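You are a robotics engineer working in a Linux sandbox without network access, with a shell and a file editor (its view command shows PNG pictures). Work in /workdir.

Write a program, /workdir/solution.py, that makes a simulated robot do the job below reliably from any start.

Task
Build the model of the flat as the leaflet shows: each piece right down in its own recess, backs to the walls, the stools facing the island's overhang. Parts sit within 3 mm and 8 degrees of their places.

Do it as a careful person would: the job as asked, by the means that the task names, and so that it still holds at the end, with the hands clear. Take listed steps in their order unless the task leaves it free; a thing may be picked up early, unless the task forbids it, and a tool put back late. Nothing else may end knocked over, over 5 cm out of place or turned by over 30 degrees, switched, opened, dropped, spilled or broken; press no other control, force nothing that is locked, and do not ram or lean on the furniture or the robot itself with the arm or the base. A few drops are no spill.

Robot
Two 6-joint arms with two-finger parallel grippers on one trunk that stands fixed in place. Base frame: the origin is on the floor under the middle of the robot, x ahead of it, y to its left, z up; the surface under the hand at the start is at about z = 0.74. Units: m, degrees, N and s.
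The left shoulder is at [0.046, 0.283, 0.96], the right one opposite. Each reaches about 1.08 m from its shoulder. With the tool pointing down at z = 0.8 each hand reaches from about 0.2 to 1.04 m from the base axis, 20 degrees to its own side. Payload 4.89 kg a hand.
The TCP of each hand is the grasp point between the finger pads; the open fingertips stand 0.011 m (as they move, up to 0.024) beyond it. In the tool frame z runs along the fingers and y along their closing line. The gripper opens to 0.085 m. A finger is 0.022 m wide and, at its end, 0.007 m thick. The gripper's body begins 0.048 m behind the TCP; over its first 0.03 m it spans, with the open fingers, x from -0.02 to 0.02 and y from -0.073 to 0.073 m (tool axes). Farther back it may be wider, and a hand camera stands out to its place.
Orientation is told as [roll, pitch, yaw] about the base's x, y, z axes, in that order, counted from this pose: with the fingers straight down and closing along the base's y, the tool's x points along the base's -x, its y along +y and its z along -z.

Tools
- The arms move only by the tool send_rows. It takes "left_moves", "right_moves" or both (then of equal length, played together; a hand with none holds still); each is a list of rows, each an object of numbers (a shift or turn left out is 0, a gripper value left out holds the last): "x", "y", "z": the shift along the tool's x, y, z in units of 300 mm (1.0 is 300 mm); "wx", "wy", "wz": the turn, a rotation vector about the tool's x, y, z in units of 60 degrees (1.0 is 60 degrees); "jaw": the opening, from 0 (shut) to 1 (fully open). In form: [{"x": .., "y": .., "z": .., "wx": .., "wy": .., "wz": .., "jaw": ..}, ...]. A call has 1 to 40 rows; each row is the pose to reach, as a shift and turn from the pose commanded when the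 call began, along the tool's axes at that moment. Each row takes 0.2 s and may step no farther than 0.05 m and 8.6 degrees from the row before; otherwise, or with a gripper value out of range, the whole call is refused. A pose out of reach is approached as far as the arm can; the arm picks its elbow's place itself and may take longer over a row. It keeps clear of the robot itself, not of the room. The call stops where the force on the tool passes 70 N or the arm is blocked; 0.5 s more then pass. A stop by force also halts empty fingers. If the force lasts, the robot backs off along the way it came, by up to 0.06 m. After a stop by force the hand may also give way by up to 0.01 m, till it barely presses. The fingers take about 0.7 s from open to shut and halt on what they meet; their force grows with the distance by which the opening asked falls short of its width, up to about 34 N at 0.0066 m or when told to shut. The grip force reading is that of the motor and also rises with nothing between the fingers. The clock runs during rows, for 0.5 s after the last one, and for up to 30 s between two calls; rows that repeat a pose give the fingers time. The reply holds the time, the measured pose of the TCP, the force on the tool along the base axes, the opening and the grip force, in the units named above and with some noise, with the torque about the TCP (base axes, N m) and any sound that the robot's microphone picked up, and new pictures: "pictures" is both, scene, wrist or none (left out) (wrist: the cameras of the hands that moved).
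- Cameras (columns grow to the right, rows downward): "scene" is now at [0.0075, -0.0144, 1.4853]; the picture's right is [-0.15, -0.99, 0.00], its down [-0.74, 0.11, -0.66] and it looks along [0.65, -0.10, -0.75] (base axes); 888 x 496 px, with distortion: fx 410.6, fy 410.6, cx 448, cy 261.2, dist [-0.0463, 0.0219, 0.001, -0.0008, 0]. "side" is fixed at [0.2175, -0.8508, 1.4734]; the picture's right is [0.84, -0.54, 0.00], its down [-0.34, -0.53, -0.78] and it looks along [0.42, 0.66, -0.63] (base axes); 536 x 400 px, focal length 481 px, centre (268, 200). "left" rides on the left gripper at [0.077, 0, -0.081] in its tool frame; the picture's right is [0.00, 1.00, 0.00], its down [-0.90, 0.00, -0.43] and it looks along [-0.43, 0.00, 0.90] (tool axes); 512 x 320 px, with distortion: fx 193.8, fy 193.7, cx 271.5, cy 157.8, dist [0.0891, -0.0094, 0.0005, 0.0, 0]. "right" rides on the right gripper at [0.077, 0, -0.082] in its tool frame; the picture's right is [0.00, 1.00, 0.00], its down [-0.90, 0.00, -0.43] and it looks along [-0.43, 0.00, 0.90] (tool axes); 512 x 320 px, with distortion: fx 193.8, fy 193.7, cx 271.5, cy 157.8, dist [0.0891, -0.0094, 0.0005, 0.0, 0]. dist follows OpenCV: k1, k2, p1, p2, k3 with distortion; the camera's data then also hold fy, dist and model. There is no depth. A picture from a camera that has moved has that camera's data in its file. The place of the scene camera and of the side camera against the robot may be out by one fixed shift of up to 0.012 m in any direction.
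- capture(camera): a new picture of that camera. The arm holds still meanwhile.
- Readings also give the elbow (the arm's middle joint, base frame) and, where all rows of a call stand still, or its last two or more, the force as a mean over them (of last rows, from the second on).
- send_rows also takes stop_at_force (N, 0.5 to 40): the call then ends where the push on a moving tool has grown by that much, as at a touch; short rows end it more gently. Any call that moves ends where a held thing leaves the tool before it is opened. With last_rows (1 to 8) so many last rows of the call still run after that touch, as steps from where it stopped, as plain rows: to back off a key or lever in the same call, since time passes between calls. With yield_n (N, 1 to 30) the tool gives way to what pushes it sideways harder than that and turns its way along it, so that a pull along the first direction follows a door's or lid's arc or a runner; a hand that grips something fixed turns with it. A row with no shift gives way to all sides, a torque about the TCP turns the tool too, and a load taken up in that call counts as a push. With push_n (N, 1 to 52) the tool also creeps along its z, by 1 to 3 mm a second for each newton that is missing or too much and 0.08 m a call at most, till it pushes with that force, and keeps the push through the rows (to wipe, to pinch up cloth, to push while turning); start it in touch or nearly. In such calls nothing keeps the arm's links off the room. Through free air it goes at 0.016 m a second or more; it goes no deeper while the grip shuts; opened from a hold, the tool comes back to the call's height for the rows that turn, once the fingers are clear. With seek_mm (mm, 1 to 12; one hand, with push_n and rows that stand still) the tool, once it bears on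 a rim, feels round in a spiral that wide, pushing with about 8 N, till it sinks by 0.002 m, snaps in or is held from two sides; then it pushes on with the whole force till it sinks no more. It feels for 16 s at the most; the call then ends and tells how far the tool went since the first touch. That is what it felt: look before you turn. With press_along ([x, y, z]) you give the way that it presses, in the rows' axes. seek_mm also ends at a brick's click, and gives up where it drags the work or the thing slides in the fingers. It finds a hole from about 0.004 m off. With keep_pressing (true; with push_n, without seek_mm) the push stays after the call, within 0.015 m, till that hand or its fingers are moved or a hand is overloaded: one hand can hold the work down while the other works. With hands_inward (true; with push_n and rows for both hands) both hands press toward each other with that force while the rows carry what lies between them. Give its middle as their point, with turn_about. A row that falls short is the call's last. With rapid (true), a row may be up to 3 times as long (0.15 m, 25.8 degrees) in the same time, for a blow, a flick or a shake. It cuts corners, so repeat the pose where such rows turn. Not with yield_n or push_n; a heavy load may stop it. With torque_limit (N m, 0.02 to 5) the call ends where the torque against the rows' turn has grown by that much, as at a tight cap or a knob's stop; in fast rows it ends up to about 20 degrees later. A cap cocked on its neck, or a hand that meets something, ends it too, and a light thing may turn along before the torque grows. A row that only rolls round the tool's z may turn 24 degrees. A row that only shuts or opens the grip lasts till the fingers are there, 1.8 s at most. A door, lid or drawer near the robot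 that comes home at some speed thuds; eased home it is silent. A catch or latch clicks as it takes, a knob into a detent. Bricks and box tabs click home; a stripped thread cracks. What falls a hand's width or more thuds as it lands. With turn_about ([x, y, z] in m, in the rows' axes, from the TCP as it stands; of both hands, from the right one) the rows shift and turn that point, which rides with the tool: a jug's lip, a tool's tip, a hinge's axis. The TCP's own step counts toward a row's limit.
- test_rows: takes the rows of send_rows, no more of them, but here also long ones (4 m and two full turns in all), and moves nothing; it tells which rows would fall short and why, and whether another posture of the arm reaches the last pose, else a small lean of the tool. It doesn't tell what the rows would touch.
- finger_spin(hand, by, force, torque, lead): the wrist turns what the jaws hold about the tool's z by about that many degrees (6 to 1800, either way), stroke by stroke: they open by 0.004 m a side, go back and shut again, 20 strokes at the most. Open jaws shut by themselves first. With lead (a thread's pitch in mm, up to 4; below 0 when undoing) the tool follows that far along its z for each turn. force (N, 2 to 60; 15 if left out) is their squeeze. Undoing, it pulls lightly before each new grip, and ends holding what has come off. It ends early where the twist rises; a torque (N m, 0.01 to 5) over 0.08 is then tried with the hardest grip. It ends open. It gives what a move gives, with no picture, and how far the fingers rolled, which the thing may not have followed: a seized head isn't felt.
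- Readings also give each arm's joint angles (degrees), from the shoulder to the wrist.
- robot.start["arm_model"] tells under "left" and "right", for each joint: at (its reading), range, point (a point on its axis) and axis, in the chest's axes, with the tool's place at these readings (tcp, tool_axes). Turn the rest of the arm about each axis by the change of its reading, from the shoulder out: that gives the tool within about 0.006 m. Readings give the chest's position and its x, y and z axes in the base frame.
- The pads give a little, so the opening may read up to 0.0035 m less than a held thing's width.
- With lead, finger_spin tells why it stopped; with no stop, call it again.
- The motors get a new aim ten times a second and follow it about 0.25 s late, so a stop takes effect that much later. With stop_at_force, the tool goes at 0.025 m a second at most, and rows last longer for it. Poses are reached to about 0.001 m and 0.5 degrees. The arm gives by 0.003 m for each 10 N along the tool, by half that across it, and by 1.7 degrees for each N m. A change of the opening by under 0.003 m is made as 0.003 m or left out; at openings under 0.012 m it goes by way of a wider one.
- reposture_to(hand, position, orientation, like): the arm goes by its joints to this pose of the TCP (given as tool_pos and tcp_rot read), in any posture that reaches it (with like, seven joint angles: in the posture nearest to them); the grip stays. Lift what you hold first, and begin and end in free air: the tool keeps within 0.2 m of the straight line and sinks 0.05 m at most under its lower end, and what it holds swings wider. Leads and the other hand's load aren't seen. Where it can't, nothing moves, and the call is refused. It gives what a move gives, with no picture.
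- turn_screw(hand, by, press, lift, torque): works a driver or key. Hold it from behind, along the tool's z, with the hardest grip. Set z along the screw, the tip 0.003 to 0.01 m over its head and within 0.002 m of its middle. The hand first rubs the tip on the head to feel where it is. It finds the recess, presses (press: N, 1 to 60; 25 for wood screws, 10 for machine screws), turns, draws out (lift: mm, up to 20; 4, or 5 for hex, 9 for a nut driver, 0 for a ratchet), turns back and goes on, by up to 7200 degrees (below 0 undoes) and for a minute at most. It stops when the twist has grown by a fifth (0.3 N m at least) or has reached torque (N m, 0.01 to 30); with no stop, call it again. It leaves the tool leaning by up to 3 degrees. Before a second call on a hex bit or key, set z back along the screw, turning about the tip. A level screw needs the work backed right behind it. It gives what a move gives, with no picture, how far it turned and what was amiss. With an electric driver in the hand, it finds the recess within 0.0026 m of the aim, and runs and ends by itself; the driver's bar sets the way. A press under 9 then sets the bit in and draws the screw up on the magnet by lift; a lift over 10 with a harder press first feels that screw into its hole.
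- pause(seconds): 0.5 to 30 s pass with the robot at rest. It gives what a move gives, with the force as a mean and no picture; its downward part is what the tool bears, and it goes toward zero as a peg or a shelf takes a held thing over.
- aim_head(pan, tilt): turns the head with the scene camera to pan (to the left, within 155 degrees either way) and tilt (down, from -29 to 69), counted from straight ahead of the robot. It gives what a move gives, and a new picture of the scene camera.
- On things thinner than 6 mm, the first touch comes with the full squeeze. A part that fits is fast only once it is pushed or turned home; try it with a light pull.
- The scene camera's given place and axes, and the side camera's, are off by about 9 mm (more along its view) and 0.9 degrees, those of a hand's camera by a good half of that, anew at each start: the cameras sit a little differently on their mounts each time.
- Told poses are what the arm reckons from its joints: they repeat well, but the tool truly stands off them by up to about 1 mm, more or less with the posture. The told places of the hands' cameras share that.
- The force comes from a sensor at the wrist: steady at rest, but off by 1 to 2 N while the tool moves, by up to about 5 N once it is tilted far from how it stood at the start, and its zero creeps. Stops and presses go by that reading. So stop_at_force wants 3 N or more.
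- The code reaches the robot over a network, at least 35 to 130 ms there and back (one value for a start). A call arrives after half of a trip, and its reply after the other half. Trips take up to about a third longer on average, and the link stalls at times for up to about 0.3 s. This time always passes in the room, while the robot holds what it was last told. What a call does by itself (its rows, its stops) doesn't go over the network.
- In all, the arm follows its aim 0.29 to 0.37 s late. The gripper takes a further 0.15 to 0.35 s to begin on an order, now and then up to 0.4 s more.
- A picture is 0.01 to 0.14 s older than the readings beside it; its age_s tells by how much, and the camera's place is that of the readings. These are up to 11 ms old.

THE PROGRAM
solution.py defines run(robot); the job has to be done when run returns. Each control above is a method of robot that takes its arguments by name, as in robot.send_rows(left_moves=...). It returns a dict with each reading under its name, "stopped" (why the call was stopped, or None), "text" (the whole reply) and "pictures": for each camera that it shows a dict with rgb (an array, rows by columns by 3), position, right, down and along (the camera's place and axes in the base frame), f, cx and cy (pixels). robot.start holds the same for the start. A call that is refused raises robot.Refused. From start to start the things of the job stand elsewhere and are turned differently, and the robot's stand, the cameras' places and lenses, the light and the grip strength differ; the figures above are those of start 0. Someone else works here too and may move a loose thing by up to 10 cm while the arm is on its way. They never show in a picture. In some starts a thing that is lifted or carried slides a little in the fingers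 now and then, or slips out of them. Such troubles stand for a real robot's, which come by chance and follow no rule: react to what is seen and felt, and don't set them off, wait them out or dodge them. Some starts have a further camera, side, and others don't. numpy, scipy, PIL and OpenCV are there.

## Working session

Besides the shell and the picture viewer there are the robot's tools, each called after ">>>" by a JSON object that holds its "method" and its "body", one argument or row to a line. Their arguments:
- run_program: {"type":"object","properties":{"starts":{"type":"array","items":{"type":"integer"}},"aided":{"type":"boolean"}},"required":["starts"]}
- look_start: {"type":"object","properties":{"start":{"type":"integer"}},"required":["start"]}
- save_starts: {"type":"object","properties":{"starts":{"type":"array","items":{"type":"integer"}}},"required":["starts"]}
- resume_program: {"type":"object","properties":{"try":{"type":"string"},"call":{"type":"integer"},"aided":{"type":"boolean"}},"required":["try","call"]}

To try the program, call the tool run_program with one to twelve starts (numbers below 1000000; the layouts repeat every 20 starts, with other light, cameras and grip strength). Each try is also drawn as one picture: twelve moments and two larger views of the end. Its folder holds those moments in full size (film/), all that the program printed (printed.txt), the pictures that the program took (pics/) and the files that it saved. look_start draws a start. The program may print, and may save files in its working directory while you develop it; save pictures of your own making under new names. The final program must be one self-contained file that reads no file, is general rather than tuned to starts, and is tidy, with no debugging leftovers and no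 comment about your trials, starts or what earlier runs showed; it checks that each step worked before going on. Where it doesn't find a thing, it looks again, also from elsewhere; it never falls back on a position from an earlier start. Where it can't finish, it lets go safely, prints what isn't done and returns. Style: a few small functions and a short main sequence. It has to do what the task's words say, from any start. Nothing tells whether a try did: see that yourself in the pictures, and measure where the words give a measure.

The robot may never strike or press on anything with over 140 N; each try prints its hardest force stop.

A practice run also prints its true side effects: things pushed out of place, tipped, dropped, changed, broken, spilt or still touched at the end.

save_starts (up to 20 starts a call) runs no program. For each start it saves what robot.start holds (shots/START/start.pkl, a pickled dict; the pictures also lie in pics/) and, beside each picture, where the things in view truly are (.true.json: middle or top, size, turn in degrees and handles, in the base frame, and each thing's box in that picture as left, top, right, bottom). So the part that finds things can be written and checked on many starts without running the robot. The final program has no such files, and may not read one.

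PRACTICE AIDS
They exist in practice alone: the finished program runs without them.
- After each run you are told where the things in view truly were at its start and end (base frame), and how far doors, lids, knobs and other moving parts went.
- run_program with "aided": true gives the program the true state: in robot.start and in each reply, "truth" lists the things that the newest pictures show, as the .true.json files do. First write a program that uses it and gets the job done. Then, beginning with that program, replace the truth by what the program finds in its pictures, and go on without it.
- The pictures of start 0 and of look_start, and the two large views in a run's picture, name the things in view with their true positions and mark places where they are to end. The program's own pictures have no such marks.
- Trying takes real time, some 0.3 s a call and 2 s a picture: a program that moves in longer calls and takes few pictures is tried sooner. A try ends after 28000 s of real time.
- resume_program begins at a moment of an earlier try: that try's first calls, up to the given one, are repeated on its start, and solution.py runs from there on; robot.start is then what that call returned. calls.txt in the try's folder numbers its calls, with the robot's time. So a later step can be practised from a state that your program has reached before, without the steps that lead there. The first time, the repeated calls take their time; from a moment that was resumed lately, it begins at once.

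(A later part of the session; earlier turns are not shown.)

View /workdir/view/s177.png

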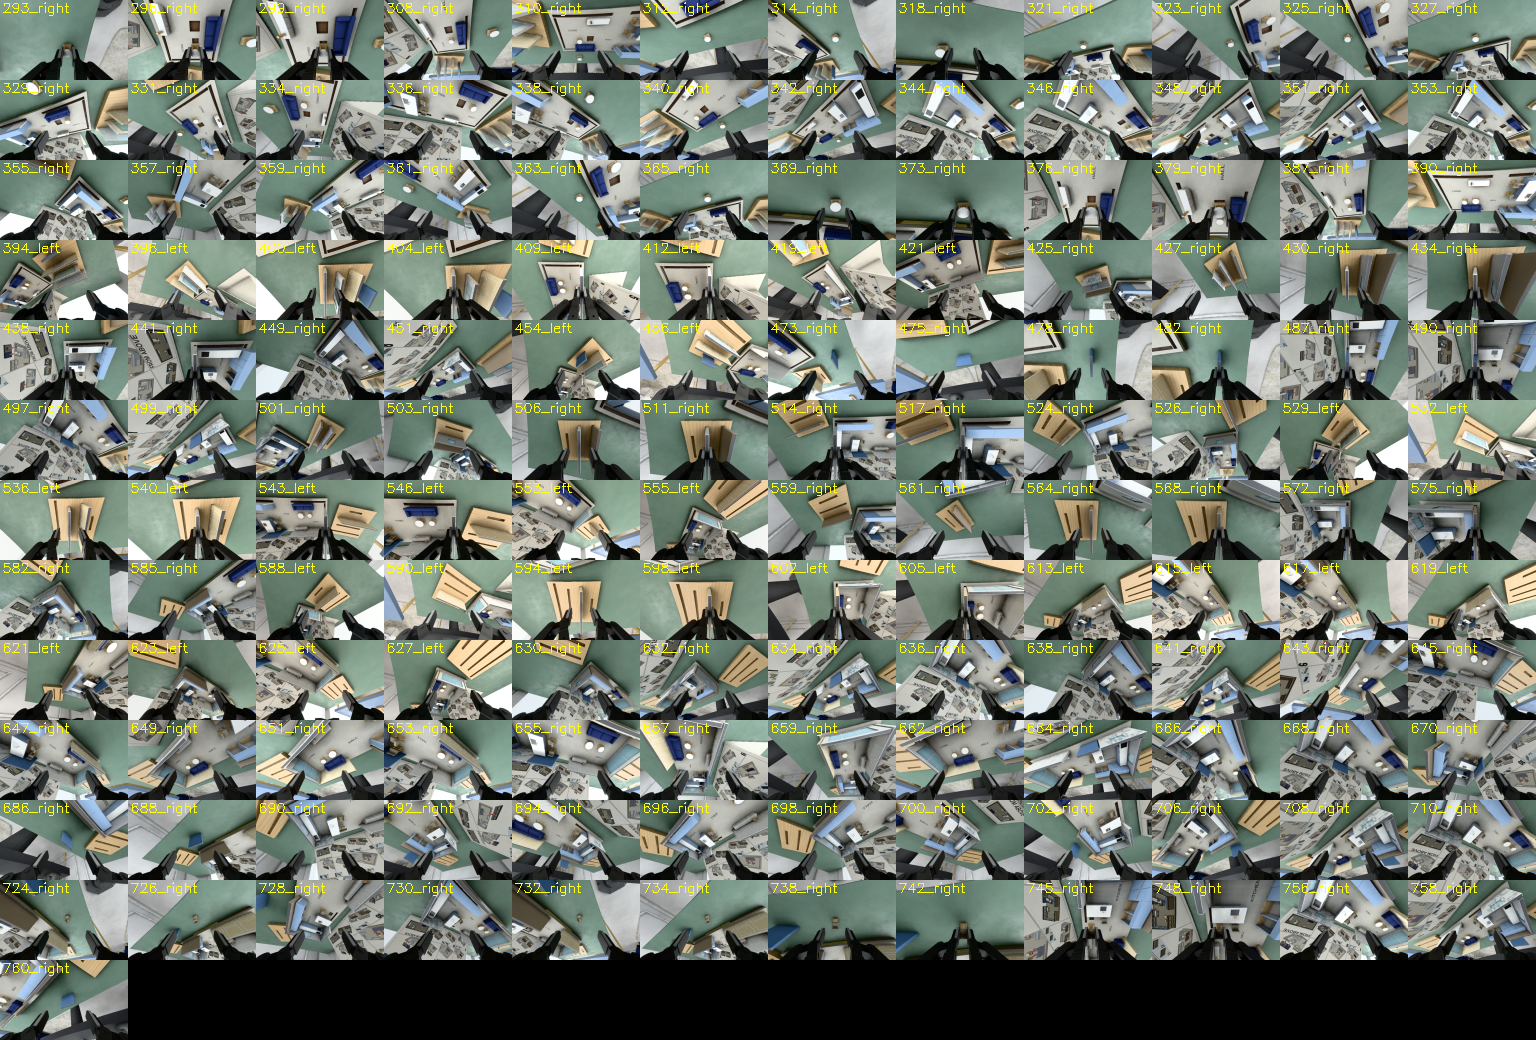

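```bash
cd /workdir; python - <<'EOF'
import cv2,glob,numpy as np
ims=[]
for k in (346,351,497,666,668,708,710,756,758):
    f=glob.glob(f'runs/034_start177/pics/{k:03d}_*.png')[0]; im=cv2.imread(f)[70:230,150:390]
    im=cv2.resize(im,(510,340),interpolation=cv2.INTER_CUBIC); cv2.putText(im,str(k),(2,14),0,.5,(0,255,255),1); ims.append(im)
cv2.imwrite('view/p177.png',np.vstack([np.hstack(ims[i:i+3]) for i in (0,3,6)]))
EOF
```

```text
(no output)
```

View /workdir/view/p177.png

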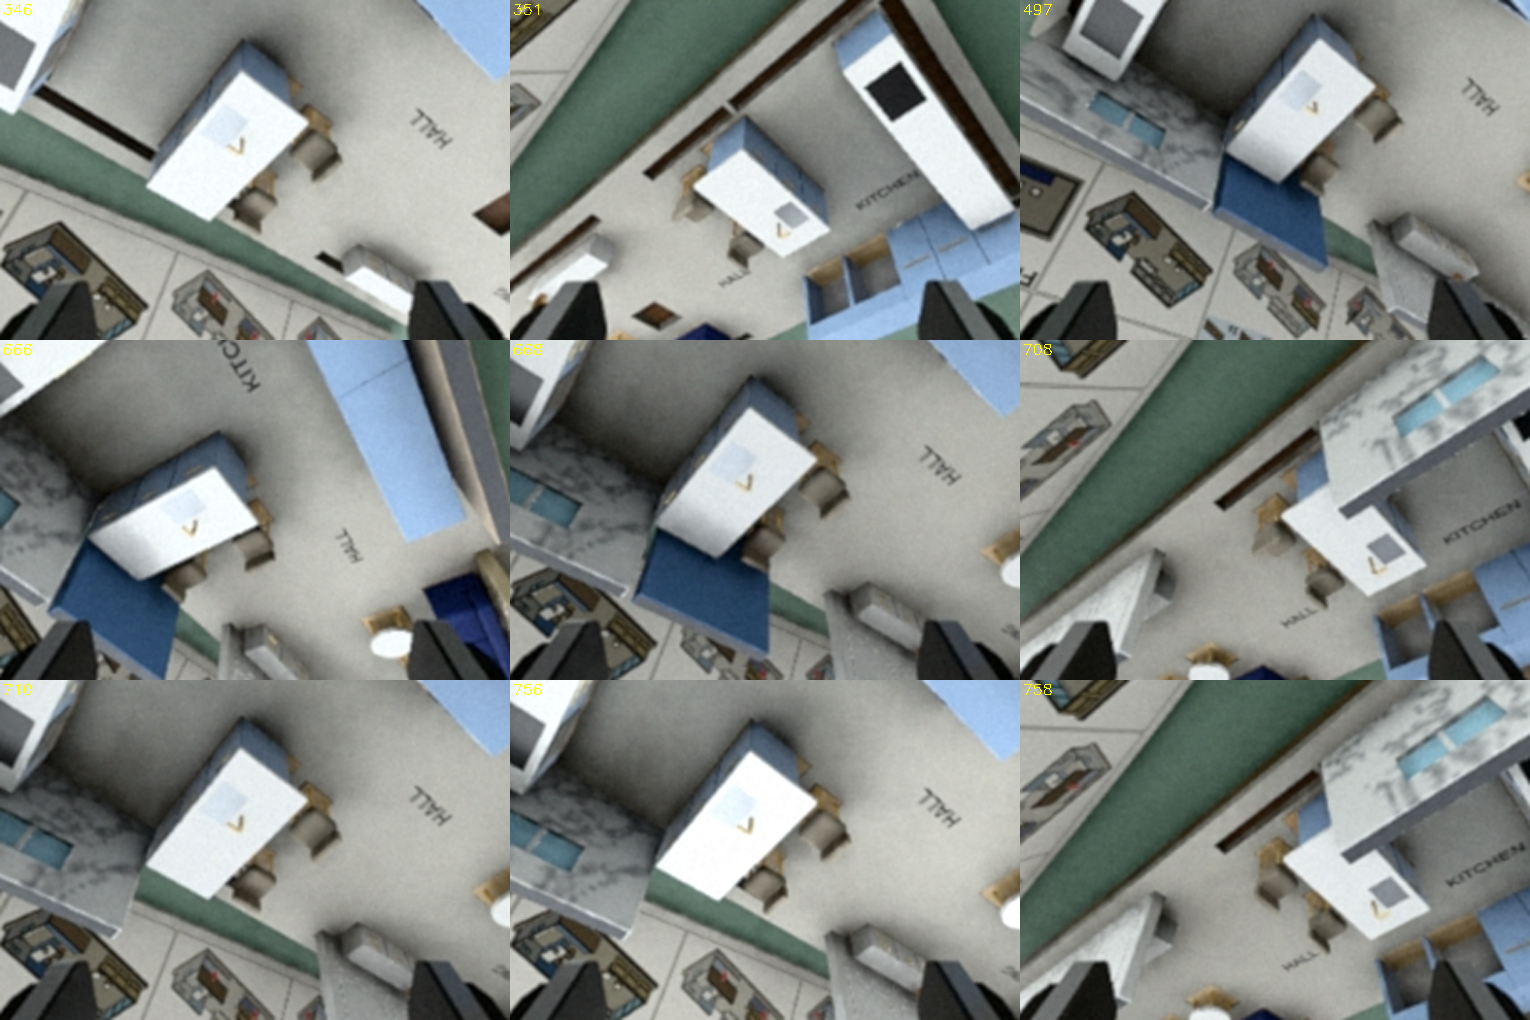

